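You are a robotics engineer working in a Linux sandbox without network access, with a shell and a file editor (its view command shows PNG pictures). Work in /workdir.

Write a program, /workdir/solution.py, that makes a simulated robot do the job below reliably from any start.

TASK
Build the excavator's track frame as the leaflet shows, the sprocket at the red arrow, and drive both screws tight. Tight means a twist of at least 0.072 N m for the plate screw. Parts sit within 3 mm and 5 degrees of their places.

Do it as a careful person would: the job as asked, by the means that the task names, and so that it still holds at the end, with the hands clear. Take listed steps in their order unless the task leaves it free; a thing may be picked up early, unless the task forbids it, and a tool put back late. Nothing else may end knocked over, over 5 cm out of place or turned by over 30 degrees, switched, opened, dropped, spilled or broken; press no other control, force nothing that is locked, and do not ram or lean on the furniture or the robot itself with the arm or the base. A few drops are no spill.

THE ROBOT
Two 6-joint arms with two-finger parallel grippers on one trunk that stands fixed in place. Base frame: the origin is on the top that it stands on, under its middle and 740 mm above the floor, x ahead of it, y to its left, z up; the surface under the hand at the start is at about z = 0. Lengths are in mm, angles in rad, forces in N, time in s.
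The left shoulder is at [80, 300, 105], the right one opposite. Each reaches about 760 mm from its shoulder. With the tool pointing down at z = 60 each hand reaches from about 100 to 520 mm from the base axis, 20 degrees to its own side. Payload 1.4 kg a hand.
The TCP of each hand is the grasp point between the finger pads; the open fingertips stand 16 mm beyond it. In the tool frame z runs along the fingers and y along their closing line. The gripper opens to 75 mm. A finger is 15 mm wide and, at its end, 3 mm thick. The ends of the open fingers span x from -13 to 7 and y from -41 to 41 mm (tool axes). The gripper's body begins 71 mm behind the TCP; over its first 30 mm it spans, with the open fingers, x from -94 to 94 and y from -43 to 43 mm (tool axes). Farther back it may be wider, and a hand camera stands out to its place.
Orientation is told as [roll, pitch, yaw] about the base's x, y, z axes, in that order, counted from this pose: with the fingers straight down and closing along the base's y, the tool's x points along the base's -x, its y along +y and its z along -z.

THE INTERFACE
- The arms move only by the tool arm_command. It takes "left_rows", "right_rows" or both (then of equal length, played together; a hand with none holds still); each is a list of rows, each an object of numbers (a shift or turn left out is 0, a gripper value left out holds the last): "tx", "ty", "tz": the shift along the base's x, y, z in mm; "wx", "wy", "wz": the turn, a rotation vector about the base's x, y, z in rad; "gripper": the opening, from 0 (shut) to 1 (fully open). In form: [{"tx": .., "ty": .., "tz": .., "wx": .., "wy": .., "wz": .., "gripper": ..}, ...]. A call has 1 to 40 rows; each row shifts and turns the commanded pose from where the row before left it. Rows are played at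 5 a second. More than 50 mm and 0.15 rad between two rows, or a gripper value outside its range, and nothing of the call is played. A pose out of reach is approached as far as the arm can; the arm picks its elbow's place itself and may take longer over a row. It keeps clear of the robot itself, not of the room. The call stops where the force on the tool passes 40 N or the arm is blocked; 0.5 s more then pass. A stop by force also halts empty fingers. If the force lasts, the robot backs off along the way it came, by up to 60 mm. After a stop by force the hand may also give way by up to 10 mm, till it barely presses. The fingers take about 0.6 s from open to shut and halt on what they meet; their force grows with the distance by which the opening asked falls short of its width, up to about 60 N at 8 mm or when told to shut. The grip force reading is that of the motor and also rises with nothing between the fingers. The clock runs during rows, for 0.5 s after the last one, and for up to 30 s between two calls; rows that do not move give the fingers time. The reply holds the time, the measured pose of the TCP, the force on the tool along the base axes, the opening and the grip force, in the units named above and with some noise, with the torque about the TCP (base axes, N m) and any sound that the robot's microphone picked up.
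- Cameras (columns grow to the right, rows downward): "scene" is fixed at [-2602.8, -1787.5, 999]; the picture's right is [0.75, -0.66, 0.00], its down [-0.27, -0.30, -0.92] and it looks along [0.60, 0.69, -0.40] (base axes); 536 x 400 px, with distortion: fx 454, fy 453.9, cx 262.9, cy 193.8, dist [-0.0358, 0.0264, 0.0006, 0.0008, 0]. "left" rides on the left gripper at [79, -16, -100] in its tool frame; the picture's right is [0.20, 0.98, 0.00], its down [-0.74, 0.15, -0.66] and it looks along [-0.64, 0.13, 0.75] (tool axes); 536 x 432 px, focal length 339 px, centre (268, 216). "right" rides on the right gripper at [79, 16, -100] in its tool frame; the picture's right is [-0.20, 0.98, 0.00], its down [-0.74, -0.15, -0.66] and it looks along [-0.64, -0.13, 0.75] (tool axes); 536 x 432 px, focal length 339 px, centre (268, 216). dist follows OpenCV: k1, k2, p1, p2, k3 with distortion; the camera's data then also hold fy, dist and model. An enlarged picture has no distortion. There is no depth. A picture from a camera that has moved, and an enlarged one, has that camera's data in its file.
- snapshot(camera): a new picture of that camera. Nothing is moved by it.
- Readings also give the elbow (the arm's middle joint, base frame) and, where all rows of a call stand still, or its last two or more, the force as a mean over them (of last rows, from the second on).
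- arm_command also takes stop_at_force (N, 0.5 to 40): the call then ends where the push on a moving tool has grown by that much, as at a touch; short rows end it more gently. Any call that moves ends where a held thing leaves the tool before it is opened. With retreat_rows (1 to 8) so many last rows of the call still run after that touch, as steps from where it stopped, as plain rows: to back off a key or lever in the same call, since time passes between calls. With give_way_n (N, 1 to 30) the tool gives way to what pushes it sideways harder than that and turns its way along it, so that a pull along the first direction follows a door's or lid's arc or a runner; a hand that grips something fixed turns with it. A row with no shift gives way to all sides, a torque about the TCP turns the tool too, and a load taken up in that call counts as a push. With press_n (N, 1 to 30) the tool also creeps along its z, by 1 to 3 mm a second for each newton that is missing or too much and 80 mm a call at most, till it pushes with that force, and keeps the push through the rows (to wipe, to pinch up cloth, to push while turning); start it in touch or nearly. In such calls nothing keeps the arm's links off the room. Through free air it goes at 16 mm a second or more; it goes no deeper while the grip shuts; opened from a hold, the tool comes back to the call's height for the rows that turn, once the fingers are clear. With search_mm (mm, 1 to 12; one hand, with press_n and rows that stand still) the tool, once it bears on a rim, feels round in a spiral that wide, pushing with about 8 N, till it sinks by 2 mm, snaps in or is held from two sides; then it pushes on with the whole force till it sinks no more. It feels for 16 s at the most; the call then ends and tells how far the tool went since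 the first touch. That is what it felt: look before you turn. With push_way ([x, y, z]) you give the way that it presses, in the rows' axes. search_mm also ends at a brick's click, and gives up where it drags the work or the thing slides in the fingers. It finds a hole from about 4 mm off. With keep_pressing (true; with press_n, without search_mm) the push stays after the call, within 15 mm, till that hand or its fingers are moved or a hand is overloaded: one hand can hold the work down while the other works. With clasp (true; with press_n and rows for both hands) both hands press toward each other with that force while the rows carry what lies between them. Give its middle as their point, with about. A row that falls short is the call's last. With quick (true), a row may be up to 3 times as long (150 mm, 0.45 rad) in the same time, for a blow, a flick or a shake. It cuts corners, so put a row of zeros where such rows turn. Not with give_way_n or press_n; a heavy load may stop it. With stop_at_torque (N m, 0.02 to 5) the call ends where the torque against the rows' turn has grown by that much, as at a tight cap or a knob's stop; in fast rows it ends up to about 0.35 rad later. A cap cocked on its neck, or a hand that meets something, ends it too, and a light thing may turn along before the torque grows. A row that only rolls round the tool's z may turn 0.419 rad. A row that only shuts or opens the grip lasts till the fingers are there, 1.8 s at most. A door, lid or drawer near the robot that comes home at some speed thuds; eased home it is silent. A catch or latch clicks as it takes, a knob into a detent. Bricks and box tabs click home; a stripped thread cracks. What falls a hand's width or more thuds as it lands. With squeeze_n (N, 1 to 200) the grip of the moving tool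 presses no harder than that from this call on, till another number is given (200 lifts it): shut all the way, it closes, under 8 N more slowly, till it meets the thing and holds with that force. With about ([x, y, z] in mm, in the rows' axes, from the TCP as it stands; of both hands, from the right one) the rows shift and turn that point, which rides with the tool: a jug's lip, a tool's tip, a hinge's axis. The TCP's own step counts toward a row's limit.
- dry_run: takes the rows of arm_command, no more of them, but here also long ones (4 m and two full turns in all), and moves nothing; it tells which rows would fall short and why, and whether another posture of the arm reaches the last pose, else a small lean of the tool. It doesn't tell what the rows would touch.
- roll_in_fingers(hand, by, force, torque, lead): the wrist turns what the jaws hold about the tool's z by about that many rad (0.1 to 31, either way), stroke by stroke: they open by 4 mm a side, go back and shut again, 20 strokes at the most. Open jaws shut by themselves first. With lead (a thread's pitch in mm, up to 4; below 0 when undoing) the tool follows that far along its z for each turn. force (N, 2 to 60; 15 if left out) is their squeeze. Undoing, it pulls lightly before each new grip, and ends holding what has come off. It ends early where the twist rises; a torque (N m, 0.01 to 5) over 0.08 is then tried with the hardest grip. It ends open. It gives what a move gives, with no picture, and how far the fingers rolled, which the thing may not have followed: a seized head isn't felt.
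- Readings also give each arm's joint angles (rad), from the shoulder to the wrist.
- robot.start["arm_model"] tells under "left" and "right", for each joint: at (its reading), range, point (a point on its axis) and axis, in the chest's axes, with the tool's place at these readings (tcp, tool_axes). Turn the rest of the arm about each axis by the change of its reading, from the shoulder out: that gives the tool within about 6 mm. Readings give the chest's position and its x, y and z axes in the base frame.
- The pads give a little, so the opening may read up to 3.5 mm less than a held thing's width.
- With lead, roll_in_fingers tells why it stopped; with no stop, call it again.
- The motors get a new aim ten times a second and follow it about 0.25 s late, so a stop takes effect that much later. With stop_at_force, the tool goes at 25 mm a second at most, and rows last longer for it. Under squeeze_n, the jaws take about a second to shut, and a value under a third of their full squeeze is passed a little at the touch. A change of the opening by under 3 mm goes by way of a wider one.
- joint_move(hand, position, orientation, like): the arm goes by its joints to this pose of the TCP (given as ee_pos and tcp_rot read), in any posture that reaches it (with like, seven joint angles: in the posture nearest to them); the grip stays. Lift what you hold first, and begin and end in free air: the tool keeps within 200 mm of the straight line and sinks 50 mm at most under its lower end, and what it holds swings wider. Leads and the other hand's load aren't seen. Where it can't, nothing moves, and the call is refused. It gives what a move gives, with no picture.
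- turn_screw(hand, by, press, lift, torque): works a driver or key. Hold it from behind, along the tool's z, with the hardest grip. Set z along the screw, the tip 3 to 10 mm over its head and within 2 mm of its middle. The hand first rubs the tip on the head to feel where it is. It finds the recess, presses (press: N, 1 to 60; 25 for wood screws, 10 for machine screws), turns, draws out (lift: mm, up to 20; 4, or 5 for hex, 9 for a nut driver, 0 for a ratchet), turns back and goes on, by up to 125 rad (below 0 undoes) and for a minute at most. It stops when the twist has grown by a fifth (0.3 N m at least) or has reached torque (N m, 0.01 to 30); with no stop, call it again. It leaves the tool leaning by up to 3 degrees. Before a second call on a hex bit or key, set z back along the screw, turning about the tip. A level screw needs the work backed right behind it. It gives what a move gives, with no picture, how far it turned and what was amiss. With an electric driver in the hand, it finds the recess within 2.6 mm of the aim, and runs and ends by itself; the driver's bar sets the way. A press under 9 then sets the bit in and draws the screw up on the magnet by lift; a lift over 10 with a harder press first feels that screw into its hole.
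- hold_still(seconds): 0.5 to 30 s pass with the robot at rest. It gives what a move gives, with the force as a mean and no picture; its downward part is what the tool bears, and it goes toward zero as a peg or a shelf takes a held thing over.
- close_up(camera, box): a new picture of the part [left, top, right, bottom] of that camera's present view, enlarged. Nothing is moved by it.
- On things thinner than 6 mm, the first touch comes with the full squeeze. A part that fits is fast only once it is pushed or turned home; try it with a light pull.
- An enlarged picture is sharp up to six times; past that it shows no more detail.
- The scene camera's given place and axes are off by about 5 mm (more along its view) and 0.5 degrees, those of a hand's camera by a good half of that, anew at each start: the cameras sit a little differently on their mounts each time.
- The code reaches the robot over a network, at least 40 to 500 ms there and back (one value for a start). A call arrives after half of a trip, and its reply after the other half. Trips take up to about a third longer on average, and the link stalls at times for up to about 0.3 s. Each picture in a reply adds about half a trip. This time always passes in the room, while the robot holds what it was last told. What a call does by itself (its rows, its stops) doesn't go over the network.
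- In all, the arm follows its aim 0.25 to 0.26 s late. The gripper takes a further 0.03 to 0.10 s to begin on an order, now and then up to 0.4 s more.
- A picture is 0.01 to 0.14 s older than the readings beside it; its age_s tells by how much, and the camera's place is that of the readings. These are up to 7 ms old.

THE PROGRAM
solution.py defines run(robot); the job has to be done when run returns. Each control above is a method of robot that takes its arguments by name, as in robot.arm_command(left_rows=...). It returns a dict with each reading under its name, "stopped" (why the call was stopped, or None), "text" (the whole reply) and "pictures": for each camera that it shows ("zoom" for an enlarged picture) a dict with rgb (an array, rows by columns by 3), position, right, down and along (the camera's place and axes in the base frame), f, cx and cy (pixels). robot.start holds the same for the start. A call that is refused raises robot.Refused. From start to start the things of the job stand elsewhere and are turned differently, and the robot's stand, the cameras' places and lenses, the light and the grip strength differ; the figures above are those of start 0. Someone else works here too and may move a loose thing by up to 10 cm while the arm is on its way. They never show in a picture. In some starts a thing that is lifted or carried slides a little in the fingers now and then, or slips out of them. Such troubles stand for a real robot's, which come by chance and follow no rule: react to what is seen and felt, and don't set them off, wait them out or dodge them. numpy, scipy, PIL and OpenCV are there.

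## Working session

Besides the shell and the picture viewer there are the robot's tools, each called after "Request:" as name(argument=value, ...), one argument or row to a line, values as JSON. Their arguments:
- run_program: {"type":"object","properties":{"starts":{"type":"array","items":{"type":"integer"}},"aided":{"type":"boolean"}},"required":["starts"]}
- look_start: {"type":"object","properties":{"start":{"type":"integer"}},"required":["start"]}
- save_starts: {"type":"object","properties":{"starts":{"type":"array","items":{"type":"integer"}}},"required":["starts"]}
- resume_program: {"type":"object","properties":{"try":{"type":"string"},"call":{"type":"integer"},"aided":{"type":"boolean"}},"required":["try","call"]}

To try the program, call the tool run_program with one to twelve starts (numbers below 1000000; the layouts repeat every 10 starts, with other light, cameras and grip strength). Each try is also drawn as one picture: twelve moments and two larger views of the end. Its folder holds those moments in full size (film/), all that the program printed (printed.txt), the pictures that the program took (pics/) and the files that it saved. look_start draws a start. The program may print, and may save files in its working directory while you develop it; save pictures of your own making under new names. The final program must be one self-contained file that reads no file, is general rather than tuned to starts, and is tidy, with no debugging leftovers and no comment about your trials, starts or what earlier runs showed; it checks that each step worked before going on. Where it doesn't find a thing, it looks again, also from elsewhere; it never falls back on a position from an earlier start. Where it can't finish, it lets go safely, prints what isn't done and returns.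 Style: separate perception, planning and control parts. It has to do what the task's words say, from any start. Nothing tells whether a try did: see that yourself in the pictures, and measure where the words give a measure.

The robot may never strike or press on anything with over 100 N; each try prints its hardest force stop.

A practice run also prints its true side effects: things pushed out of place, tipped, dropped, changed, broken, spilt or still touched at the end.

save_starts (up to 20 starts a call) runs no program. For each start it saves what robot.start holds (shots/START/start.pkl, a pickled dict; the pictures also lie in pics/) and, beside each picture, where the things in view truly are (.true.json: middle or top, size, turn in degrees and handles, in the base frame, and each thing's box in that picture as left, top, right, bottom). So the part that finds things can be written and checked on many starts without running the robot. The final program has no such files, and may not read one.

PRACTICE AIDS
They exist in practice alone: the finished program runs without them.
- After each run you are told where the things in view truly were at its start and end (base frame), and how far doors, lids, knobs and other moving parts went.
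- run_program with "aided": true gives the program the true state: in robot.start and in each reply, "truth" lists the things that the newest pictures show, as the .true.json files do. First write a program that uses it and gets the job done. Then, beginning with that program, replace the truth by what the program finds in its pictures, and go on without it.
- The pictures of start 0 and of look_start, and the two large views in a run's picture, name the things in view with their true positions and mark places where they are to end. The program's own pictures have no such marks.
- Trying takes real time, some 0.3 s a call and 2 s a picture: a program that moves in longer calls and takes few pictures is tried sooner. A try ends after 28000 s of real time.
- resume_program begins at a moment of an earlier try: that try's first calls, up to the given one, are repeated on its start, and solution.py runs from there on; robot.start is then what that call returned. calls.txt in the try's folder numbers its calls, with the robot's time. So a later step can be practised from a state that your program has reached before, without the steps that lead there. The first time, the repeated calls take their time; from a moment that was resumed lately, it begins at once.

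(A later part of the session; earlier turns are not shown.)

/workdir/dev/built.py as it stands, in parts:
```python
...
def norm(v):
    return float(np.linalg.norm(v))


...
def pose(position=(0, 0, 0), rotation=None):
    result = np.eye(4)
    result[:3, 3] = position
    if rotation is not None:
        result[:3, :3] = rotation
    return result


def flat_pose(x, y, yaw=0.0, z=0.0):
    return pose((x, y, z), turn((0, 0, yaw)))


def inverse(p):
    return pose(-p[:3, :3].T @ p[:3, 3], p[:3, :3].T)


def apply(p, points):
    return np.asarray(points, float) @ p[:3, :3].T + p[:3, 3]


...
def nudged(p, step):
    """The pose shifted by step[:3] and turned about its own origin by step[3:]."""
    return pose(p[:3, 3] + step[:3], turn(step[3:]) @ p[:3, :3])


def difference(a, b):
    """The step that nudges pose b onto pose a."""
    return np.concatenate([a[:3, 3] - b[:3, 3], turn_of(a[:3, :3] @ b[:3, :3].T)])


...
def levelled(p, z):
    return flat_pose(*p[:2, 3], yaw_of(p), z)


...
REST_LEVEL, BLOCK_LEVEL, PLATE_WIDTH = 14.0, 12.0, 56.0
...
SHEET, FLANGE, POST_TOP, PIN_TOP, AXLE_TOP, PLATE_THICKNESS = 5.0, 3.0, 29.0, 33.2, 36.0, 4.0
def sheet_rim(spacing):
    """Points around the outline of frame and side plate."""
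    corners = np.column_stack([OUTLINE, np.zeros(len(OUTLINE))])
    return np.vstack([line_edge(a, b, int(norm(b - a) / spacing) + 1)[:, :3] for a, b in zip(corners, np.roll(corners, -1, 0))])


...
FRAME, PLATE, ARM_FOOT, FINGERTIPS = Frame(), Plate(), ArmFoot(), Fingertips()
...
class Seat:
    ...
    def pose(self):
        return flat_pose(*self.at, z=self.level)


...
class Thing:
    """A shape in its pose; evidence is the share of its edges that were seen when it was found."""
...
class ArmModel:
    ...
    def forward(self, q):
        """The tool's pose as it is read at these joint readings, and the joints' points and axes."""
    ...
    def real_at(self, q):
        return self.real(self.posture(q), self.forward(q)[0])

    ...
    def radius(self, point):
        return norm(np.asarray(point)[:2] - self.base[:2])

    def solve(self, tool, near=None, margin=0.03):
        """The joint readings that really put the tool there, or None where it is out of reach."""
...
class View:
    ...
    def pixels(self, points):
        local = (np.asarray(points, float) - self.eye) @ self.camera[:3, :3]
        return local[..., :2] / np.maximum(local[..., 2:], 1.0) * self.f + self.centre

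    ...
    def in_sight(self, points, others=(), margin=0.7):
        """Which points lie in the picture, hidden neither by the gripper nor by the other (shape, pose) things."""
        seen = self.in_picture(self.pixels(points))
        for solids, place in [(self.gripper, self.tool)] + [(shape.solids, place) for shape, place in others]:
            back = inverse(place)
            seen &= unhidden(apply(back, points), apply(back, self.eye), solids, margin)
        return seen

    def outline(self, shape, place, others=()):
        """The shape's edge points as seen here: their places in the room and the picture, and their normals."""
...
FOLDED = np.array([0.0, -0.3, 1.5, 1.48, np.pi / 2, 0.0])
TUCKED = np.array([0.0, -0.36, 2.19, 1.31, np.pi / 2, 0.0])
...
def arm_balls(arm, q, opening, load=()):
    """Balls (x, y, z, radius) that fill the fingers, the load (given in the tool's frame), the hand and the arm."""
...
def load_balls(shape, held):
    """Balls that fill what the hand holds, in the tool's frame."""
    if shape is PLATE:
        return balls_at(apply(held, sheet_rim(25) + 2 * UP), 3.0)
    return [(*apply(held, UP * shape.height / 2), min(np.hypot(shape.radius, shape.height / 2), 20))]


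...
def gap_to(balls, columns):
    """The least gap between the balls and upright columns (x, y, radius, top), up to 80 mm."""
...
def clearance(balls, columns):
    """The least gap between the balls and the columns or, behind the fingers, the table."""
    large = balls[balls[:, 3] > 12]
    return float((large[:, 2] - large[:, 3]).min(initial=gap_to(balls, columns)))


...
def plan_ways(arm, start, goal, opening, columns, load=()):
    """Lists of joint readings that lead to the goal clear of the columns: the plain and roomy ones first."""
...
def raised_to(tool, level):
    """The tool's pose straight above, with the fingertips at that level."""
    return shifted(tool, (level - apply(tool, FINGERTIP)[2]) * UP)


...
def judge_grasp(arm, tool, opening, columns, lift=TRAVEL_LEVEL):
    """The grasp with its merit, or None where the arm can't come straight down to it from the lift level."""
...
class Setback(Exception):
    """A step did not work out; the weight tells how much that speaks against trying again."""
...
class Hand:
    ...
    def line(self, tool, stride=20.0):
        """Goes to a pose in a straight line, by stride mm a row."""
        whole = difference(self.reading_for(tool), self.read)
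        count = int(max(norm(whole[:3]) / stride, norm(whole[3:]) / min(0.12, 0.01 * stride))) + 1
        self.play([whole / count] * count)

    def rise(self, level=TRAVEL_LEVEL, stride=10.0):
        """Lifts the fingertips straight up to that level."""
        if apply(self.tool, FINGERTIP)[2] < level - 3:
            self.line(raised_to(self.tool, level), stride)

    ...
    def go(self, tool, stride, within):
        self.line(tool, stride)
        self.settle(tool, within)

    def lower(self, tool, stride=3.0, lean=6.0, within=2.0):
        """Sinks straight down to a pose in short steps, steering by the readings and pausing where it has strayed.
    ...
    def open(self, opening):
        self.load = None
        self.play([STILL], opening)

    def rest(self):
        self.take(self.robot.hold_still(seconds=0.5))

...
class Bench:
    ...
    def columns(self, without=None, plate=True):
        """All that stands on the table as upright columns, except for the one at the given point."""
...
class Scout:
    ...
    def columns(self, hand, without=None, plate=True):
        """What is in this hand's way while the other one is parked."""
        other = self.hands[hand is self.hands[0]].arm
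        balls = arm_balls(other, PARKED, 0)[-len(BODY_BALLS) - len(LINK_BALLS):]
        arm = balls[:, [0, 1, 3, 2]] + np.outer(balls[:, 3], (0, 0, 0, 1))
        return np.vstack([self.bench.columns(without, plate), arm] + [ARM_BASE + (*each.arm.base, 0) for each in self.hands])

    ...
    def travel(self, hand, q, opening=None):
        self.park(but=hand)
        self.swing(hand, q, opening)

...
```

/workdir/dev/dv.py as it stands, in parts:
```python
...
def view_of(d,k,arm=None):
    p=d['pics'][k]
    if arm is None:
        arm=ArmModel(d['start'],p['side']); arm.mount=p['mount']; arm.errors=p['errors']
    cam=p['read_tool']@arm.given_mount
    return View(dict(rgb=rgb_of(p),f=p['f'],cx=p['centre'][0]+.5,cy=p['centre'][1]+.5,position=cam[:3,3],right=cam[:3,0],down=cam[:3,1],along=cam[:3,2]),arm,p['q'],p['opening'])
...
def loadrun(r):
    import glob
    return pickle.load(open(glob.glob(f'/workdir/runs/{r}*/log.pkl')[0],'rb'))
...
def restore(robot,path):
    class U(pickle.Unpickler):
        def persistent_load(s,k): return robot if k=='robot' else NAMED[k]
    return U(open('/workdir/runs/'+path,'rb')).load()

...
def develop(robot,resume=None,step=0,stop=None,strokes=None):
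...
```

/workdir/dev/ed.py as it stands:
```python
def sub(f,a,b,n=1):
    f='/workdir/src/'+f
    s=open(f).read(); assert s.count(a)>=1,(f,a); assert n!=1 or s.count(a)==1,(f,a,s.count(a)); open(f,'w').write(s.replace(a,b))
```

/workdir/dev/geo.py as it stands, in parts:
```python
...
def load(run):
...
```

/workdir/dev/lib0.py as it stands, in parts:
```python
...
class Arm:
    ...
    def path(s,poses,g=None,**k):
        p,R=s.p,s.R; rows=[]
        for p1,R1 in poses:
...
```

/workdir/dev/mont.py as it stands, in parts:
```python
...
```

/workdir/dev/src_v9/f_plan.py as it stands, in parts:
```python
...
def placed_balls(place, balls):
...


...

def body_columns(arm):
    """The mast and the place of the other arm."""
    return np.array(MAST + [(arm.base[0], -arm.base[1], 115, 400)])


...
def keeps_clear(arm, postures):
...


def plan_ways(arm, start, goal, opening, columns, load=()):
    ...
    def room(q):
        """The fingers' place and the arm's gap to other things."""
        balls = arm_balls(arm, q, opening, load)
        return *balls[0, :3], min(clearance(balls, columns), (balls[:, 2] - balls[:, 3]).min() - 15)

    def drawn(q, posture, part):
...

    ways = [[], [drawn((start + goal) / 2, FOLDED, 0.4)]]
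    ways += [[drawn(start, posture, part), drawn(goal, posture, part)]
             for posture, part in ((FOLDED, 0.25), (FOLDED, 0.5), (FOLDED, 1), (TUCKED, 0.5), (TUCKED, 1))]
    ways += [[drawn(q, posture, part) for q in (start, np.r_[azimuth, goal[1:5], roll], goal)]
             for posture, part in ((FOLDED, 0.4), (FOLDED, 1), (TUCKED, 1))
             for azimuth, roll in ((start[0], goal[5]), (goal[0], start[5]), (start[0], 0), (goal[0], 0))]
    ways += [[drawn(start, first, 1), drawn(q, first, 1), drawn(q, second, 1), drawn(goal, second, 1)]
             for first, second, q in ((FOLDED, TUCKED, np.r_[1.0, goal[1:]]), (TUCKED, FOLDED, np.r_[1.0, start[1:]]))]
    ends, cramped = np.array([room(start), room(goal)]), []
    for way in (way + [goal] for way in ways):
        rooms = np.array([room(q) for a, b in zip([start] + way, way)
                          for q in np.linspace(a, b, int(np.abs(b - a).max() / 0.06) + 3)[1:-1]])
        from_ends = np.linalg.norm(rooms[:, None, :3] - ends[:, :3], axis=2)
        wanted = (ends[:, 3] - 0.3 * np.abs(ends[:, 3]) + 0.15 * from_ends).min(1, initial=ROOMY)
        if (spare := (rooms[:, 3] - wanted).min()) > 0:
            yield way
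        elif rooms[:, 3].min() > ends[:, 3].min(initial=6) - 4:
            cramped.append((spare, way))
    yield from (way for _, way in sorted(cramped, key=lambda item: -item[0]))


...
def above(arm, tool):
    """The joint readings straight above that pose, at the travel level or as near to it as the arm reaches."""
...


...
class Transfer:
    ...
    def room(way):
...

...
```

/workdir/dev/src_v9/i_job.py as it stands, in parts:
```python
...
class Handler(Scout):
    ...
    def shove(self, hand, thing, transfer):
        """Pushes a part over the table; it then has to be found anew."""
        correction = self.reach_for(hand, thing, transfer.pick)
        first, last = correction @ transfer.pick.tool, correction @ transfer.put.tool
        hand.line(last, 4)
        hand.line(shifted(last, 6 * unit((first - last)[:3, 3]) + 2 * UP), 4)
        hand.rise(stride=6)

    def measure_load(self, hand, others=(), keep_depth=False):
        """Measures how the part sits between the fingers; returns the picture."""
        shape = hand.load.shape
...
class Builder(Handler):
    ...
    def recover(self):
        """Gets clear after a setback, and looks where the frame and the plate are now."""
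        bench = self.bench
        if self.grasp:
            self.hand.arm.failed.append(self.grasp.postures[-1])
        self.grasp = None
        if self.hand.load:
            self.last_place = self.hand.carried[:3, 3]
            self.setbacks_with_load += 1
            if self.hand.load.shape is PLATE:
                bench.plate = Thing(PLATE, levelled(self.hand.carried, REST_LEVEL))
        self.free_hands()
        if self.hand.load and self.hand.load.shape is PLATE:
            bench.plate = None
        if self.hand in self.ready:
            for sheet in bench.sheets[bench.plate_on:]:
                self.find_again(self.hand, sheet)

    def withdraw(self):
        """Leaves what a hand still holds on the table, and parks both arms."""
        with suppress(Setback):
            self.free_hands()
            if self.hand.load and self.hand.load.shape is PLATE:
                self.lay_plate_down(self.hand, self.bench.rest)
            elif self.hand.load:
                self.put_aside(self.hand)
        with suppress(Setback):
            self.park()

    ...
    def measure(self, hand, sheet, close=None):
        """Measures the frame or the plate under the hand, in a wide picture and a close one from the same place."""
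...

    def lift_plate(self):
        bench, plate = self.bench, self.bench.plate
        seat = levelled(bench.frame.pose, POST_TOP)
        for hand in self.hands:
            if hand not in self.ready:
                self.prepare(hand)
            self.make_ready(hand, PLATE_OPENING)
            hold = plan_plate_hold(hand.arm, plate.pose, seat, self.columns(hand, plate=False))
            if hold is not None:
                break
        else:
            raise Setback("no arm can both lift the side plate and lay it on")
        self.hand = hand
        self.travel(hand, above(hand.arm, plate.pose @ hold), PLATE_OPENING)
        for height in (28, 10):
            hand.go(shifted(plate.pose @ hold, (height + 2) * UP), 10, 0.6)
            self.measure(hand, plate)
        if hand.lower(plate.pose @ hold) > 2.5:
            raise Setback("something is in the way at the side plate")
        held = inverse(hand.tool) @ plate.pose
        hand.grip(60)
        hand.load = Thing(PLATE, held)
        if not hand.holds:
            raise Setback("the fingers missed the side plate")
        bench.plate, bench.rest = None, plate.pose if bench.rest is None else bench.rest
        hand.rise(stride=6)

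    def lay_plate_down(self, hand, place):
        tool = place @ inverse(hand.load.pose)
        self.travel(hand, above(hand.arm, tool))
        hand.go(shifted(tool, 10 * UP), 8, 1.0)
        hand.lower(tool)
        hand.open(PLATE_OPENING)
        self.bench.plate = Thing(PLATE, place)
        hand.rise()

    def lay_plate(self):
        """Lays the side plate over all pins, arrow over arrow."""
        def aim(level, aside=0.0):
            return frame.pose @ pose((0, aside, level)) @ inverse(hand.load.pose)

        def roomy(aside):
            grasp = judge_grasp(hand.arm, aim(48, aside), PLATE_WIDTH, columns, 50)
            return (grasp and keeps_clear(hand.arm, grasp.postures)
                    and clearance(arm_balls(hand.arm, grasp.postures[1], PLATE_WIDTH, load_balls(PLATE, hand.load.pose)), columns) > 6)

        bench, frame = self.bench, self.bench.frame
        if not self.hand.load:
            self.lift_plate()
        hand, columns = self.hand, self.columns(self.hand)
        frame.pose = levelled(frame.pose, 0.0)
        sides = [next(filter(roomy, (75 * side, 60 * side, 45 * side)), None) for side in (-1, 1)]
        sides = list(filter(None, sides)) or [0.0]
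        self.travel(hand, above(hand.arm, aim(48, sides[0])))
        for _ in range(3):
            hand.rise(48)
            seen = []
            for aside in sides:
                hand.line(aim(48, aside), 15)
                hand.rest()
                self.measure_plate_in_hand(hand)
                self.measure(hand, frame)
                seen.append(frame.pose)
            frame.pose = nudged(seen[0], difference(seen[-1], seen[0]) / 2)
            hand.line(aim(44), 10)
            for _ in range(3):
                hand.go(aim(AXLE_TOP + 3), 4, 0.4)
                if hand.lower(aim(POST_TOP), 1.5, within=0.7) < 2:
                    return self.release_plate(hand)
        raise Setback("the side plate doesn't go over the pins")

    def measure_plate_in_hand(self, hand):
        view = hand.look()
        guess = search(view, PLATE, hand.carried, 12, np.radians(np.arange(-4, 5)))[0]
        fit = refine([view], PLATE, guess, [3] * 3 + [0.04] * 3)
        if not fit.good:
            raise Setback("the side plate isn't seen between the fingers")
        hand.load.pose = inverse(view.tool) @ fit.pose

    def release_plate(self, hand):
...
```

View /tmp/a.png

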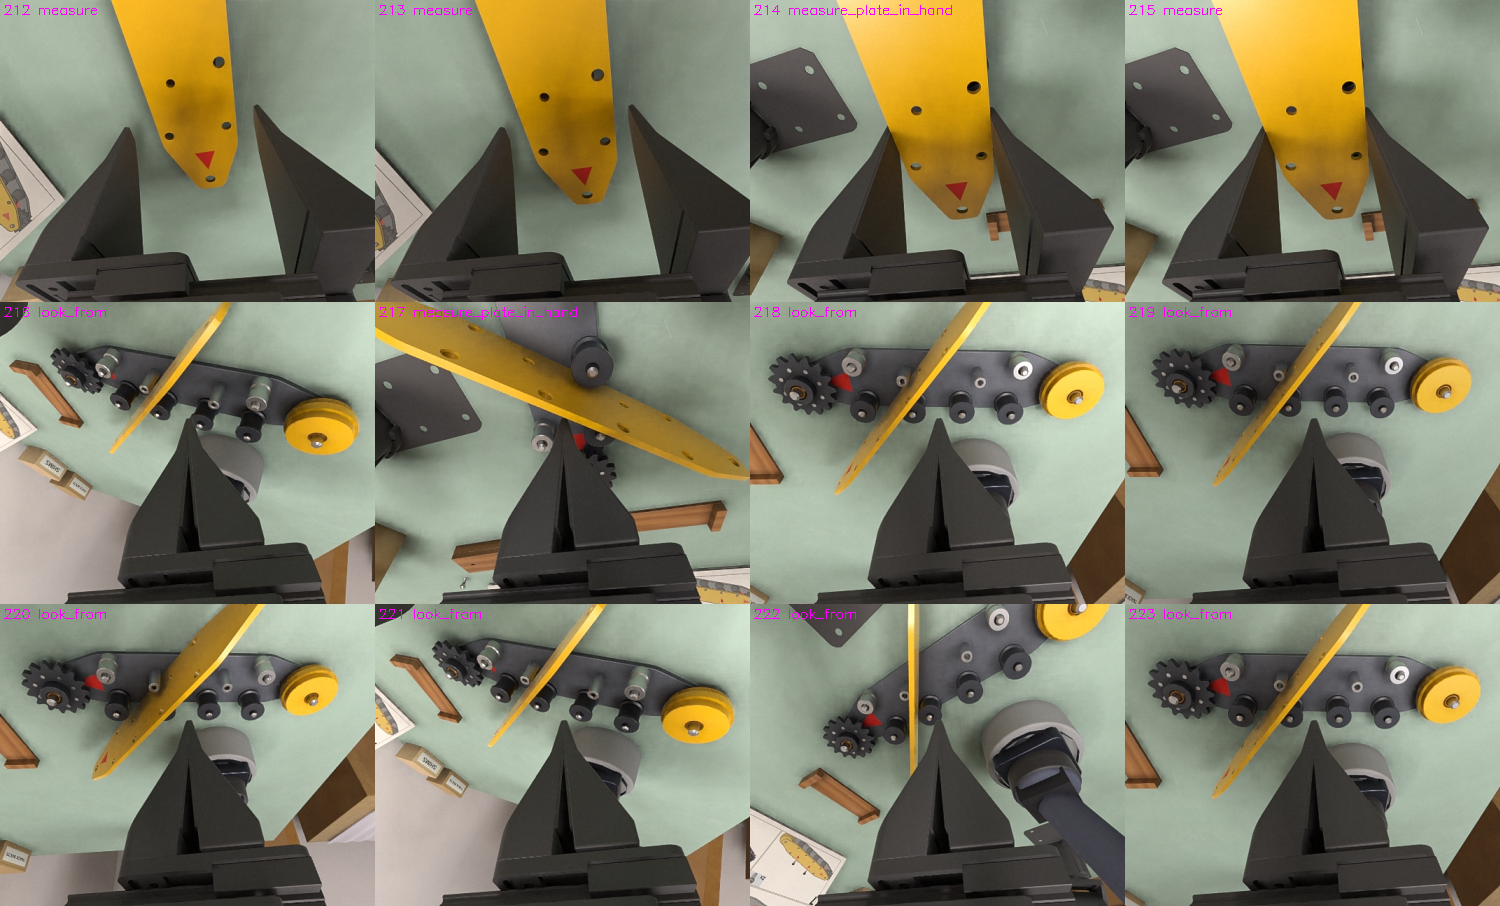

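```bash
cd /workdir/dev; cat > t_p5.py <<'E'
from dv import *
d=loadrun('049_start45'); J=restore(None,'049_start45/ck_11.pkl'); H=J.hands[0]; arm=H.arm
B=flat_pose(225,-482,np.radians(-65))
drv=np.array([(*apply(B,(-41+x,y,0))[:2],12,226) for x in(-9,0,9) for y in(-9,0,9)])
T=[t for t in d['trace'] if t['side']=='right']
rows=[]
for a,b in zip(T,T[1:]):
    Bl=arm_balls(arm,b['q'],b['op']); g=[gap_to(x[None],drv) for x in Bl]
    if min(g)<25: rows.append((b['t'],b['by'],b['pic'],round(min(g)),int(np.argmin(g)),b['tip'].round(),b['F'],round(b['op'])))
for r in rows[::max(1,len(rows)//30)]: print(r)
print()
for t in T:
    if 1135<t['t']<1165: print(t['t'],t['by'],t['pic'],t['tip'].round(),t['q'].round(2),t['op'])
p=d['pics'][214]; held=p['load'][1]; print(held.round(1))
def selfgap(q):
    tool,pts,_=arm.forward(q); P=apply(tool@held,sheet_rim(10)); U=np.linspace(pts[1],pts[2],20)
    D=np.linalg.norm(P[:,None]-U,axis=2); i,j=np.unravel_index(D.argmin(),D.shape); return round(D.min()),j,P[i].round()
for t in T:
    if 1140<t['t']<1163: print(t['t'],selfgap(t['q']))
E
python t_p5.py
```

```text
(892.3, 'settle', 174, 25, 42, array([ 112., -393.,   28.]), array([-1. ,  1. , -0.2]), 38)
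(893.1, 'settle', 174, 25, 42, array([ 112., -393.,   28.]), array([-0.3,  1.4, -0.4]), 38)
(893.9, 'settle', 174, 25, 42, array([ 112., -392.,   29.]), array([ 0., -2.,  0.]), 38)
(894.8, 'lower', 175, 25, 42, array([ 113., -390.,   26.]), array([ 1.4, -2.7,  0.7]), 38)
(895.5, 'lower', 175, 25, 42, array([ 113., -391.,   24.]), array([1.2, 1.1, 1.4]), 38)
(897.9, 'lower', 175, 24, 42, array([ 113., -392.,   15.]), array([ 0.4, -2.6,  1.3]), 38)
(898.7, 'lower', 175, 25, 42, array([ 113., -391.,   13.]), array([2. , 0.1, 3.5]), 38)
(899.5, 'lower', 175, 24, 42, array([ 114., -391.,   12.]), array([-0.9, -0.8,  3.3]), 38)
(901.0, 'grip', 175, 25, 42, array([ 113., -391.,   11.]), array([ 2.1, -0.2,  1.5]), 23)
(903.0, 'line', 175, 25, 42, array([ 113., -393.,   75.]), array([ 0.9,  2. , -3. ]), 23)

1135.4 settle 213 [266. -16.  24.] [ 0.96  0.51  1.52  1.16  1.54 -0.52] 72.2
1136.2 settle 213 [266. -16.  24.] [ 0.96  0.51  1.52  1.16  1.54 -0.52] 72.2
1136.9 settle 213 [266. -17.  24.] [ 0.96  0.51  1.52  1.16  1.54 -0.52] 72.2
1137.9 lower 214 [266. -17.  22.] [ 0.96  0.51  1.53  1.15  1.54 -0.52] 72.2
1138.7 lower 214 [266. -16.  19.] [ 0.96  0.52  1.54  1.14  1.54 -0.52] 72.2
1139.6 lower 214 [266. -16.  16.] [ 0.96  0.53  1.53  1.14  1.55 -0.52] 72.2
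1140.3 lower 214 [266. -17.  11.] [ 0.96  0.53  1.55  1.12  1.54 -0.52] 72.2
1141.8 grip 214 [266. -16.  11.] [ 0.96  0.53  1.55  1.12  1.54 -0.52] 55.6
1144.6 line 214 [267. -14.  73.] [ 0.96  0.49  1.36  1.35  1.54 -0.52] 55.6
1148.7 swing 214 [  81. -130.   77.] [ 1.1  -0.34  2.24  1.3   1.54  1.22] 55.6
1149.9 line 214 [  78. -126.   45.] [ 1.12 -0.31  2.35  1.17  1.54  1.25] 55.6
1154.3 line 216 [  79. -126.   73.] [ 1.12 -0.32  2.25  1.28  1.54  1.25] 55.6
1160.0 swing 216 [  -2. -137.  107.] [ 1.65 -0.26  2.07  1.37  1.4   0.17] 55.8
1161.8 swing 216 [  96. -118.  144.] [ 1.25 -0.3   1.93  1.43  1.4  -0.51] 0.0
[[ 1.  -0.   0.  45.6]
 [-0.  -1.  -0.   0.2]
 [ 0.   0.  -1.  13.4]
 [ 0.   0.   0.   1. ]]
1140.3 (204, np.int64(1), array([ 240., -202.,   22.]))
1141.8 (204, np.int64(1), array([ 239., -202.,   22.]))
1144.6 (181, np.int64(4), array([ 241., -200.,   83.]))
1148.7 (116, np.int64(0), array([  86., -170.,   82.]))
1149.9 (128, np.int64(0), array([  83., -167.,   50.]))
1154.3 (120, np.int64(0), array([  83., -166.,   78.]))
1160.0 (32, np.int64(1), array([  28., -276.,  116.]))
1161.8 (41, np.int64(1), array([ 103., -273.,  127.]))
```

```bash
cd /workdir/dev; cat > t_p6.py <<'E'
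from dv import *
d=loadrun('049_start45'); J=restore(None,'049_start45/ck_8.pkl'); H=J.hands[0]; arm=H.arm
B=flat_pose(225,-482,np.radians(-65))
drv=np.array([(*apply(B,(-41+x,y,0))[:2],12,226) for x in(-9,0,9) for y in(-9,0,9)])
T=[t for t in d['trace'] if t['side']=='right']
C=J.columns(H)
for a,b in zip(T,T[1:]):
    if b['by']=='swing':
        def mg(way):
            qs=[q for u,v in zip([a['q']]+way,way) for q in np.linspace(u,v,20)]
            gs=[gap_to(arm_balls(arm,q,b['op']),drv) for q in qs]; return round(min(gs))
        if mg([b['q']])<50:
            way=next(plan_ways(arm,a['q'],b['q'],b['op'],C),None)
            print(b['t'],b['pic'],a['q'].round(2),b['q'].round(2),'straight',mg([b['q']]),'planned',way and (len(way),mg(way)))
E
python t_p6.py; grep -c "would_pass" ../runs/049_start45/printed.txt; python - <<'E'
from dv import *
from mont import mont
d=loadrun('049_start45'); ims=[]
for k,p in enumerate(d['pics']):
    if p['side']=='right':
        v=view_of(d,k); px=v.pixels([207,-445,226])
        if v.in_sight(np.array([[207,-445,226.]]))[0] and v.eye[2]>300:
            s=v.rgb.shape[0]/432; im=v.rgb.copy(); cv2.circle(im,tuple(px.round().astype(int)),3,(255,0,0),-1)
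            print(k,p['t'],p['tag'])
E
```

```text
13.1 0 [-0.8  -0.3   1.5   1.48  1.58  0.01] [-1.6  -0.3   1.51  1.47  0.97  1.89] straight 33 planned (1, 33)
173.4 56 [-1.6  -0.3   1.5   1.49  0.96  1.89] [ 0.3  -0.3   1.5   1.48  2.18 -1.91] straight 32 planned (4, 80)
218.1 79 [ 0.28 -0.3   1.51  1.1   0.96  1.88] [-0.8  -0.3   1.49  1.48  1.56  0.  ] straight 34 planned (1, 34)
331.8 104 [-0.81 -0.3   1.49  1.48  1.56  0.  ] [ 1.61  0.58  1.21  1.4   1.55 -1.74] straight 29 planned (2, 30)
388.9 112 [ 0.98 -0.09  2.06  1.24  1.54 -0.04] [-0.8  -0.3   1.49  1.49  1.58 -0.01] straight 12 planned (4, 32)
473.5 125 [-0.8  -0.3   1.49  1.49  1.58 -0.01] [ 1.14  0.65  1.1   1.44  1.54 -0.  ] straight 26 planned (4, 32)
666.6 149 [ 2.41  0.2   1.83  1.42  1.72 -0.55] [-1.32 -0.25  2.18  1.27  1.55  0.32] straight -40 planned (5, 32)
695.3 151 [-1.31 -0.23  2.17  1.25  1.56  0.33] [ 1.5  -0.31  2.22  1.29  1.56 -1.63] straight -36 planned (4, 42)
856.0 173 [ 1.25 -0.22  2.25  1.25  1.25  1.31] [-0.8  -0.29  1.48  1.49  1.58  0.  ] straight 10 planned (5, 32)
888.5 173 [-0.8  -0.29  1.48  1.49  1.57  0.  ] [-1.28 -0.45  2.32  1.43  1.15 -1.  ] straight -10 planned (3, 15)
915.0 175 [-1.28 -0.44  2.32  1.42  1.14 -1.  ] [1.26 0.28 1.66 0.92 1.27 0.12] straight -23 planned (3, 15)
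930.8 175 [1.26 0.29 1.67 0.9  1.26 0.12] [-0.81 -0.3   1.49  1.48  1.57  0.  ] straight 24 planned (4, 33)
960.8 188 [-0.81 -0.3   1.49  1.48  1.57  0.  ] [ 1.4   0.65  1.09  1.45  1.54 -0.  ] straight 28 planned (4, 32)
1356.0 248 [ 1.56 -0.27  2.03  1.44  1.55  0.5 ] [-0.82 -0.3   1.48  1.5   1.56 -0.01] straight 22 planned (4, 32)
0
0 14.2 overlook
48 154.5 overlook
49 154.5 scan
61 182.0 overlook
```

View /workdir/runs/049_start45/film.png

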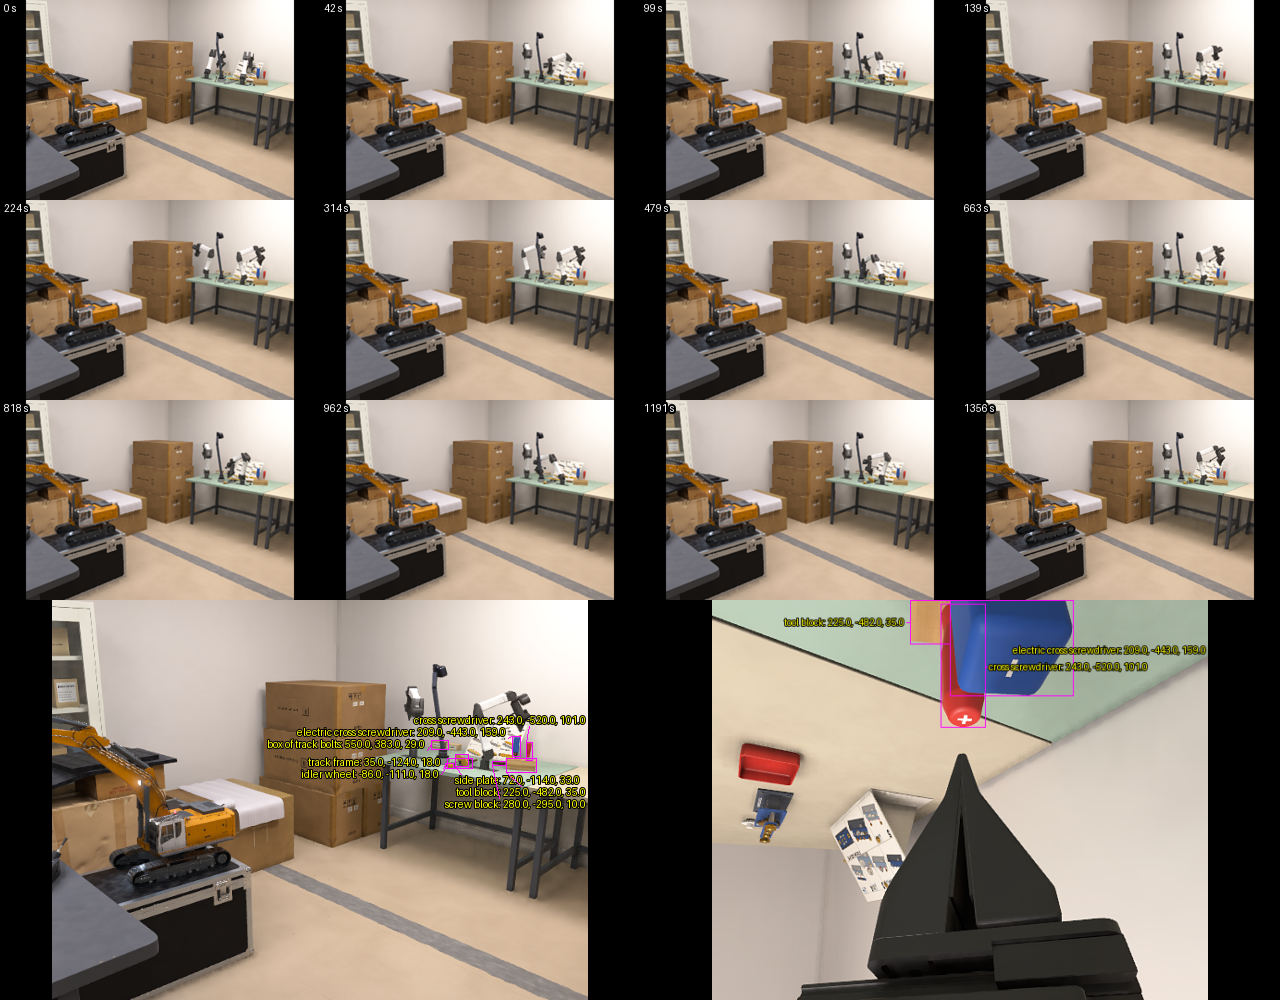

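```bash
cd /workdir/dev; cat > t_p7.py <<'E'
from dv import *
d=loadrun('049_start45'); J=restore(None,'049_start45/ck_8.pkl'); H=J.hands[0]; arm=H.arm
B=flat_pose(225,-482,np.radians(-65))
drv=np.array([(*apply(B,(-41+x,y,0))[:2],12,226) for x in(-9,0,9) for y in(-9,0,9)])
T=[t for t in d['trace'] if t['side']=='right']
C=J.columns(H)
for a,b in zip(T,T[1:]):
    if b['by']=='swing' and b['t'] in (888.5,915.0):
        for way in plan_ways(arm,a['q'],b['q'],b['op'],C):
            qs=[q for u,v in zip([a['q']]+way,way) for q in np.linspace(u,v,20)]
            gs=[gap_to(arm_balls(arm,q,b['op']),drv) for q in qs]; k=np.argmin(gs)
            Bl=arm_balls(arm,qs[k],b['op']); i=np.argmin([gap_to(x[None],drv) for x in Bl])
            print(b['t'],len(way),round(min(gs)),k,qs[k].round(2),i,Bl[i].round(),'map',round(min(clearance(arm_balls(arm,q,b['op']),C) for q in qs)))
J=restore(None,'049_start45/ck_11.pkl'); H=J.hands[0]; arm=H.arm; held=d['pics'][214]['load'][1]; J.bench.plate=None
C=J.columns(H); fr=J.bench.frame
for level in (48,58,66):
  for aside in (-75,-60,-45,-35,-28,0,28,35,45,60,75):
    tool=fr.pose@pose((0,aside,level))@inverse(held)
    g=judge_grasp(arm,tool,PLATE_WIDTH,C,level+2)
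    if not g: print(level,aside,'no grasp'); continue
    v=view_of(d,215); v.tool=tool; v.camera=tool@arm.camera_on_tool; v.eye=v.camera[:3,3]
    pts=v.outline(fr.shape,fr.pose,[(PLATE,tool@held)])[0]
    print(level,aside,'gap',round(g.gap),'with plate',round(clearance(arm_balls(arm,g.postures[1],PLATE_WIDTH,load_balls(PLATE,held)),C)),'edges',len(pts),'on pins',(pts[:,2]>20).sum(),'radius',round(arm.radius(tool[:3,3])))
E
python t_p7.py; grep -h -A14 "== 11 " ../runs/049_start4[1346]/printed.txt | grep "track frame\|hold" | cut -c1-150
```

```text
888.5 3 15 53 [-1.28 -0.4   2.06  1.44  1.28 -1.  ] 31 [ 155. -440.  224.   14.] map 3
888.5 4 15 73 [-1.28 -0.4   2.06  1.44  1.28 -1.  ] 31 [ 155. -440.  224.   14.] map 3
888.5 4 15 73 [-1.28 -0.4   2.06  1.44  1.28 -1.  ] 31 [ 155. -440.  224.   14.] map 3
888.5 4 15 73 [-1.28 -0.4   2.06  1.44  1.28 -1.  ] 31 [ 155. -440.  224.   14.] map 3
888.5 4 15 73 [-1.28 -0.4   2.06  1.44  1.28 -1.  ] 31 [ 155. -440.  224.   14.] map 3
915.0 3 15 5 [-1.28 -0.4   2.1   1.43  1.26 -1.  ] 31 [ 154. -442.  214.   14.] map 4
915.0 4 15 5 [-1.28 -0.4   2.1   1.43  1.26 -1.  ] 31 [ 154. -442.  214.   14.] map 4
915.0 4 15 5 [-1.28 -0.4   2.1   1.43  1.26 -1.  ] 31 [ 154. -442.  214.   14.] map 4
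915.0 4 15 5 [-1.28 -0.4   2.1   1.43  1.26 -1.  ] 31 [ 154. -442.  214.   14.] map 4
915.0 4 15 5 [-1.28 -0.4   2.1   1.43  1.26 -1.  ] 31 [ 154. -442.  214.   14.] map 4
915.0 5 15 5 [-1.28 -0.4   2.1   1.43  1.26 -1.  ] 31 [ 154. -442.  214.   14.] map 4
48 -75 no grasp
48 -60 gap 4 with plate -20 edges 81 on pins 54 radius 234
48 -45 gap 16 with plate -6 edges 77 on pins 52 radius 219
48 -35 gap 21 with plate 4 edges 67 on pins 41 radius 209
48 -28 gap 19 with plate 11 edges 44 on pins 17 radius 202
48 0 gap 19 with plate 13 edges 0 on pins 0 radius 174
48 28 gap 11 with plate 11 edges 41 on pins 35 radius 146
48 35 gap 4 with plate 4 edges 36 on pins 30 radius 139
48 45 no grasp
48 60 no grasp
48 75 no grasp
58 -75 gap 0 with plate -34 edges 99 on pins 66 radius 249
58 -60 gap 10 with plate -20 edges 70 on pins 41 radius 234
58 -45 gap 21 with plate -6 edges 76 on pins 52 radius 219
58 -35 gap 29 with plate 4 edges 56 on pins 29 radius 209
58 -28 gap 28 with plate 11 edges 29 on pins 3 radius 202
58 0 gap 28 with plate 23 edges 0 on pins 0 radius 174
58 28 gap 13 with plate 13 edges 39 on pins 33 radius 146
58 35 gap 6 with plate 6 edges 37 on pins 31 radius 139
58 45 gap 0 with plate 0 edges 59 on pins 44 radius 129
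58 60 gap 0 with plate 0 edges 75 on pins 52 radius 114
58 75 gap 0 with plate 0 edges 107 on pins 66 radius 99
66 -75 gap 0 with plate -34 edges 101 on pins 66 radius 249
66 -60 gap 10 with plate -20 edges 70 on pins 38 radius 234
66 -45 gap 21 with plate -6 edges 73 on pins 47 radius 219
66 -35 gap 30 with plate 4 edges 46 on pins 20 radius 209
66 -28 gap 35 with plate 11 edges 26 on pins 0 radius 202
66 0 gap 35 with plate 30 edges 0 on pins 0 radius 174
66 28 gap 15 with plate 15 edges 36 on pins 31 radius 146
66 35 gap 10 with plate 10 edges 35 on pins 29 radius 139
66 45 gap 8 with plate 8 edges 56 on pins 40 radius 129
66 60 gap 8 with plate 8 edges 75 on pins 53 radius 114
66 75 gap 2 with plate 2 edges 111 on pins 66 radius 99
    plan_plate_hold [ 0. -0. 14.] 1
[141][142]    fit_lying track frame [ 286.4 -166.2    0.9] lean 0.2 yaw -48.3 share 0.96 n 113
[143][144]    fit_lying track frame [ 285.5 -165.8    0.1] lean 0.3 yaw -47.8 share 0.90 n 93
    plan_plate_hold [ 0.  0. 14.] 0
[156][157]    fit_lying track frame [ 163.8 -120.5    0. ] lean 0.3 yaw 178.1 share 0.93 n 97
[158][159]    fit_lying track frame [ 164.5 -121.6    0.5] lean 0.3 yaw 177.8 share 0.90 n 46
    plan_plate_hold [ 2.  0. 15.] 9
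[140][141]    fit_lying track frame [ 287.  -122.6    0.1] lean 0.0 yaw -85.8 share 0.98 n 93
[142][143]    fit_lying track frame [ 287.1 -123.5    0.1] lean 0.2 yaw -86.1 share 0.83 n 98
    plan_plate_hold [ 0. -0. 14.] 1
[203][204]    fit_lying track frame [ 216.5 -151.8    0.3] lean 0.1 yaw 161.8 share 0.91 n 95
[205][206]    fit_lying track frame [ 217.  -153.4    0.7] lean 0.1 yaw 161.9 share 0.95 n 57
```

```bash
cd /workdir/dev; cat > t_p8.py <<'E'
from dv import *
d=loadrun('049_start45'); J=restore(None,'049_start45/ck_8.pkl'); H=J.hands[0]; arm=H.arm
B=flat_pose(225,-482,np.radians(-65))
drv=np.array([(*apply(B,(-41+x,y,0))[:2],12,226) for x in(-9,0,9) for y in(-9,0,9)])
C=J.columns(H); a=np.array([-1.28,-0.44,2.32,1.42,1.14,-1.])
def mg(way):
    qs=[q for u,v in zip([a]+way,way) for q in np.linspace(u,v,20)]
    return round(min(gap_to(arm_balls(arm,q,38),drv) for q in qs)), round(min(clearance(arm_balls(arm,q,38),C) for q in qs))
print('start',mg([a]),arm.low,arm.high)
for name,P in (('FOLDED',FOLDED),('TUCKED',TUCKED),('BACK',np.array([0,-0.45,1.5,1.48,np.pi/2,0]))):
    for mask in ((0,1,1,1,1,0),(0,1,1,1,0,0),(0,0,1,1,0,0),(0,0,1,0,0,0),(0,0,1,1,1,0)):
        q=a+(P-a)*mask; f=a+(FOLDED-a)*(0,1,1,1,1,0)
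        print(name,mask,mg([q]),mg([q,f]), arm.real_at(q)[:3,3].round())
for h in (100,125,150,200):
    q=arm.solve(raised_to(arm.real_at(a),h),a); print(h,q if q is None else (q.round(2),mg([q])))
E
python t_p8.py
```

```text
start (25, 10) [-2.58 -1.54  0.03 -1.54  0.03 -2.06] [3.02 2.06 3.05 1.54 3.11 2.06]
FOLDED (0, 1, 1, 1, 1, 0) (14, 2) (14, 2) [  75. -544.  283.]
FOLDED (0, 1, 1, 1, 0, 0) (5, -7) (5, -7) [ 144. -523.  282.]
FOLDED (0, 0, 1, 1, 0, 0) (9, -5) (9, -5) [ 136. -497.  312.]
FOLDED (0, 0, 1, 0, 0, 0) (8, -6) (8, -6) [ 140. -509.  320.]
FOLDED (0, 0, 1, 1, 1, 0) (16, 3) (16, 3) [  67. -517.  313.]
TUCKED (0, 1, 1, 1, 1, 0) (25, 9) (25, 9) [  55. -472.  108.]
TUCKED (0, 1, 1, 1, 0, 0) (1, -10) (1, -10) [ 124. -451.  107.]
TUCKED (0, 0, 1, 1, 0, 0) (4, -8) (4, -8) [ 123. -450.  119.]
TUCKED (0, 0, 1, 0, 0, 0) (15, -3) (10, -3) [ 115. -425.  119.]
TUCKED (0, 0, 1, 1, 1, 0) (25, 9) (25, 9) [  54. -471.  120.]
BACK (0, 1, 1, 1, 1, 0) (16, 3) (16, 3) [  66. -515.  315.]
BACK (0, 1, 1, 1, 0, 0) (10, -4) (10, -4) [ 135. -495.  314.]
BACK (0, 0, 1, 1, 0, 0) (9, -5) (9, -5) [ 136. -497.  312.]
BACK (0, 0, 1, 0, 0, 0) (8, -6) (8, -6) [ 140. -509.  320.]
BACK (0, 0, 1, 1, 1, 0) (16, 3) (16, 3) [  67. -517.  313.]
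100 None
125 None
150 None
200 None
```

```bash
cd /workdir/dev; python - <<'E'
from ed import sub
sub('f_plan.py','''def body_columns(arm):''','''def gap_to_upper_arm(arm, q, load):
    """The least gap between the load (balls in the tool's frame) and the arm that carries it, up to 80 mm."""
    tool, joints, _ = arm.forward(q)
    balls = placed_balls(tool, np.reshape(load, (-1, 4)))
    distances = np.linalg.norm(balls[:, None, :3] - np.linspace(joints[1], joints[2], 12), axis=2)
    return float((distances - balls[:, 3:] - 45).min(initial=80))


def body_columns(arm):''')
sub('f_plan.py','''        return *balls[0, :3], min(clearance(balls, columns), (balls[:, 2] - balls[:, 3]).min() - 15)
''','''        gaps = clearance(balls, columns), gap_to_upper_arm(arm, q, load), (balls[:, 2] - balls[:, 3]).min() - 15
        return *balls[0, :3], min(gaps)
''')
sub('f_plan.py','''             for first, second, q in ((FOLDED, TUCKED, np.r_[1.0, goal[1:]]), (TUCKED, FOLDED, np.r_[1.0, start[1:]]))]''',
'''             for first, second, end in ((FOLDED, TUCKED, goal), (TUCKED, FOLDED, start)) for q in (end, np.r_[1.0, end[1:]])]''')
sub('f_plan.py','''        if (spare := (rooms[:, 3] - wanted).min()) > 0:''','''        if (spare := ((rooms[:, 3] - wanted) / (np.abs(wanted) + 10)).min()) > 0:''')
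sub('i_job.py','''        if self.hand.load and self.hand.load.shape is PLATE:
            bench.plate = None
        if self.hand in self.ready:''','''        if self.hand.load and self.hand.load.shape is PLATE:
            self.put_plate_back(self.hand)
        if self.hand in self.ready:''')
sub('i_job.py','''                self.lay_plate_down(self.hand, self.bench.rest)''','''                self.put_plate_back(self.hand)''')
sub('i_job.py','''    def lay_plate_down(self, hand, place):
        tool = place @ inverse(hand.load.pose)
''','''    def put_plate_back(self, hand):
        """Lays the side plate in the hand on its rest again."""
        bench = self.bench
        bench.plate, tool = None, bench.rest @ inverse(hand.load.pose)
''')
sub('i_job.py','''        self.bench.plate = Thing(PLATE, place)
''','''        bench.plate = Thing(PLATE, bench.rest)
''')
s=open('/workdir/src/i_job.py').read()
a=s.index('    def lay_plate(self):'); b=s.index('    def measure_plate_in_hand')
s=s[:a]+'''    def lay_plate(self):
        """Lays the side plate over all pins, arrow over arrow; the frame is sighted past it, from both sides if there is room."""
        def aim(level, aside=0.0):
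            return frame.pose @ pose((0, aside, level)) @ inverse(hand.load.pose)

        def roomy(aside):
            grasp = judge_grasp(hand.arm, aim(48, aside), PLATE_WIDTH, columns, 50)
            balls = grasp and arm_balls(hand.arm, grasp.postures[1], PLATE_WIDTH, load_balls(PLATE, hand.load.pose))
            return grasp and clearance(balls, columns) > 6 and keeps_clear(hand.arm, grasp.postures)

        frame, hand = self.bench.frame, self.lift_plate()
        frame.pose, columns = levelled(frame.pose, 0.0), self.columns(hand)
        sides = [next(filter(roomy, side * np.array([75, 60, 45, 36, 28])), None) for side in (-1, 1)]
        sides = list(filter(None, sides)) or [0.0]
        self.travel(hand, above(hand.arm, aim(48, sides[0])))
        for _ in range(3):
            hand.rise(48)
            seen = []
            for aside in sides:
                hand.line(aim(48, aside), 15)
                hand.rest()
                self.measure_plate_in_hand(hand)
                with suppress(Setback):
                    self.measure(hand, frame)
                    seen.append(frame.pose)
            if not seen:
                raise Setback("the track frame isn't seen past the side plate")
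            frame.pose = nudged(seen[0], difference(seen[-1], seen[0]) / 2)
            hand.line(aim(44), 10)
            for _ in range(3):
                hand.go(aim(AXLE_TOP + 3), 4, 0.4)
                if hand.lower(aim(POST_TOP), 1.5, within=0.7) < 2:
                    return self.release_plate(hand)
        raise Setback("the side plate doesn't go over the pins")

'''+s[b:]
open('/workdir/src/i_job.py','w').write(s)
sub('i_job.py','''    def lift_plate(self):
''','''    def lift_plate(self):
        """Lifts the side plate with a hand that can also lay it on; returns that hand."""
''')
sub('i_job.py','''        hand.rise(stride=6)

    def put_plate_back''','''        hand.rise(stride=6)
        return hand

    def put_plate_back''')
E
python build.py; python t_p7.py 2>&1 | head -12
cat > /workdir/solution.py <<'E'
import sys; sys.path.insert(0,'/workdir/dev')
from dv import *
def run(robot): develop(robot,resume='049_start45',step=11)
E
grep -n "^132[0-3]\|^ *132[0-3]" ../runs/049_start45/calls.txt | cut -c1-150
```

```text
888.5 5 26 99 [-1.28 -0.45  2.32  1.43  1.15 -1.  ] 42 [ 142. -432.  186.   16.] map 9
888.5 3 15 53 [-1.28 -0.4   2.06  1.44  1.28 -1.  ] 31 [ 155. -440.  224.   14.] map 3
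888.5 4 15 73 [-1.28 -0.4   2.06  1.44  1.28 -1.  ] 31 [ 155. -440.  224.   14.] map 3
888.5 4 15 73 [-1.28 -0.4   2.06  1.44  1.28 -1.  ] 31 [ 155. -440.  224.   14.] map 3
888.5 4 15 73 [-1.28 -0.4   2.06  1.44  1.28 -1.  ] 31 [ 155. -440.  224.   14.] map 3
888.5 4 15 73 [-1.28 -0.4   2.06  1.44  1.28 -1.  ] 31 [ 155. -440.  224.   14.] map 3
915.0 5 25 0 [-1.28 -0.44  2.32  1.42  1.14 -1.  ] 42 [ 143. -433.  185.   16.] map 7
915.0 3 15 5 [-1.28 -0.4   2.1   1.43  1.26 -1.  ] 31 [ 154. -442.  214.   14.] map 4
915.0 4 15 5 [-1.28 -0.4   2.1   1.43  1.26 -1.  ] 31 [ 154. -442.  214.   14.] map 4
915.0 4 15 5 [-1.28 -0.4   2.1   1.43  1.26 -1.  ] 31 [ 154. -442.  214.   14.] map 4
915.0 4 15 5 [-1.28 -0.4   2.1   1.43  1.26 -1.  ] 31 [ 154. -442.  214.   14.] map 4
915.0 4 15 5 [-1.28 -0.4   2.1   1.43  1.26 -1.  ] 31 [ 154. -442.  214.   14.] map 4
1320:1320 1120.8 s close_up
1321:1321 1120.9 s snapshot
1322:1322 1122.3 s arm_command
1323:1323 1123.6 s arm_command
```

```bash
cd /workdir; cat solution.py | head -30; ls; ls dev src; wc -l src/*
```

```text
import sys; sys.path.insert(0,'/workdir/dev')
from dv import *
def run(robot): develop(robot,resume='049_start45',step=11)
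dev
pics
runs
shots
solution.py
src
start0
dev:
__pycache__
arm20.pkl
ba.py
build.py
built.py
cal20.pkl
ck_l5.pkl
conv7.py
dv.py
dv_old.py
ed.py
errm.py
errm2.py
fallback_traced.py
geo.py
geo1.pkl
geo2.pkl
geo2.py
geo3.py
kin.py
l5c.pkl
lay.py
layouts.pkl
lib0.py
mont.py
poses0.pkl
poses3.pkl
s7.pkl
self.pkl
sh.py
src_old
src_v2
src_v3
src_v4
src_v5
src_v6
src_v7
src_v8
src_v9
sv.py
t1.py
t10.py
t11.py
t12.py
t13.py
t14.py
t15.py
t16.py
t17.py
t2.py
t20.py
t21.py
t22.py
t23.py
t24.py
t25.py
t3.py
t4.py
t5.py
t6.py
t7.py
t8.py
t9.py
t_a.py
t_b.py
t_b2.py
t_b3.py
t_c.py
t_carve.py
t_cock.py
t_id.py
t_id2.py
t_id3.py
t_l.py
t_l5.py
t_l5b.py
t_l5c.py
t_l5d.py
t_l5e.py
t_p5.py
t_p6.py
t_p7.py
t_p8.py
t_s.py
t_sag.py
t_sh.py
t_sh2.py
t_tr.py
traced.py
truecam.py
vis0.py

src:
__pycache__
a_geometry.py
b_shapes.py
c_arm.py
d_fit.py
e_scene.py
f_plan.py
g_hand.py
h_bench.py
i_job.py
      0 src/__pycache__
    133 src/a_geometry.py
    296 src/b_shapes.py
    148 src/c_arm.py
    283 src/d_fit.py
    215 src/e_scene.py
    424 src/f_plan.py
    253 src/g_hand.py
    260 src/h_bench.py
    578 src/i_job.py
   2590 totalwc: src/__pycache__: Is a directory
```

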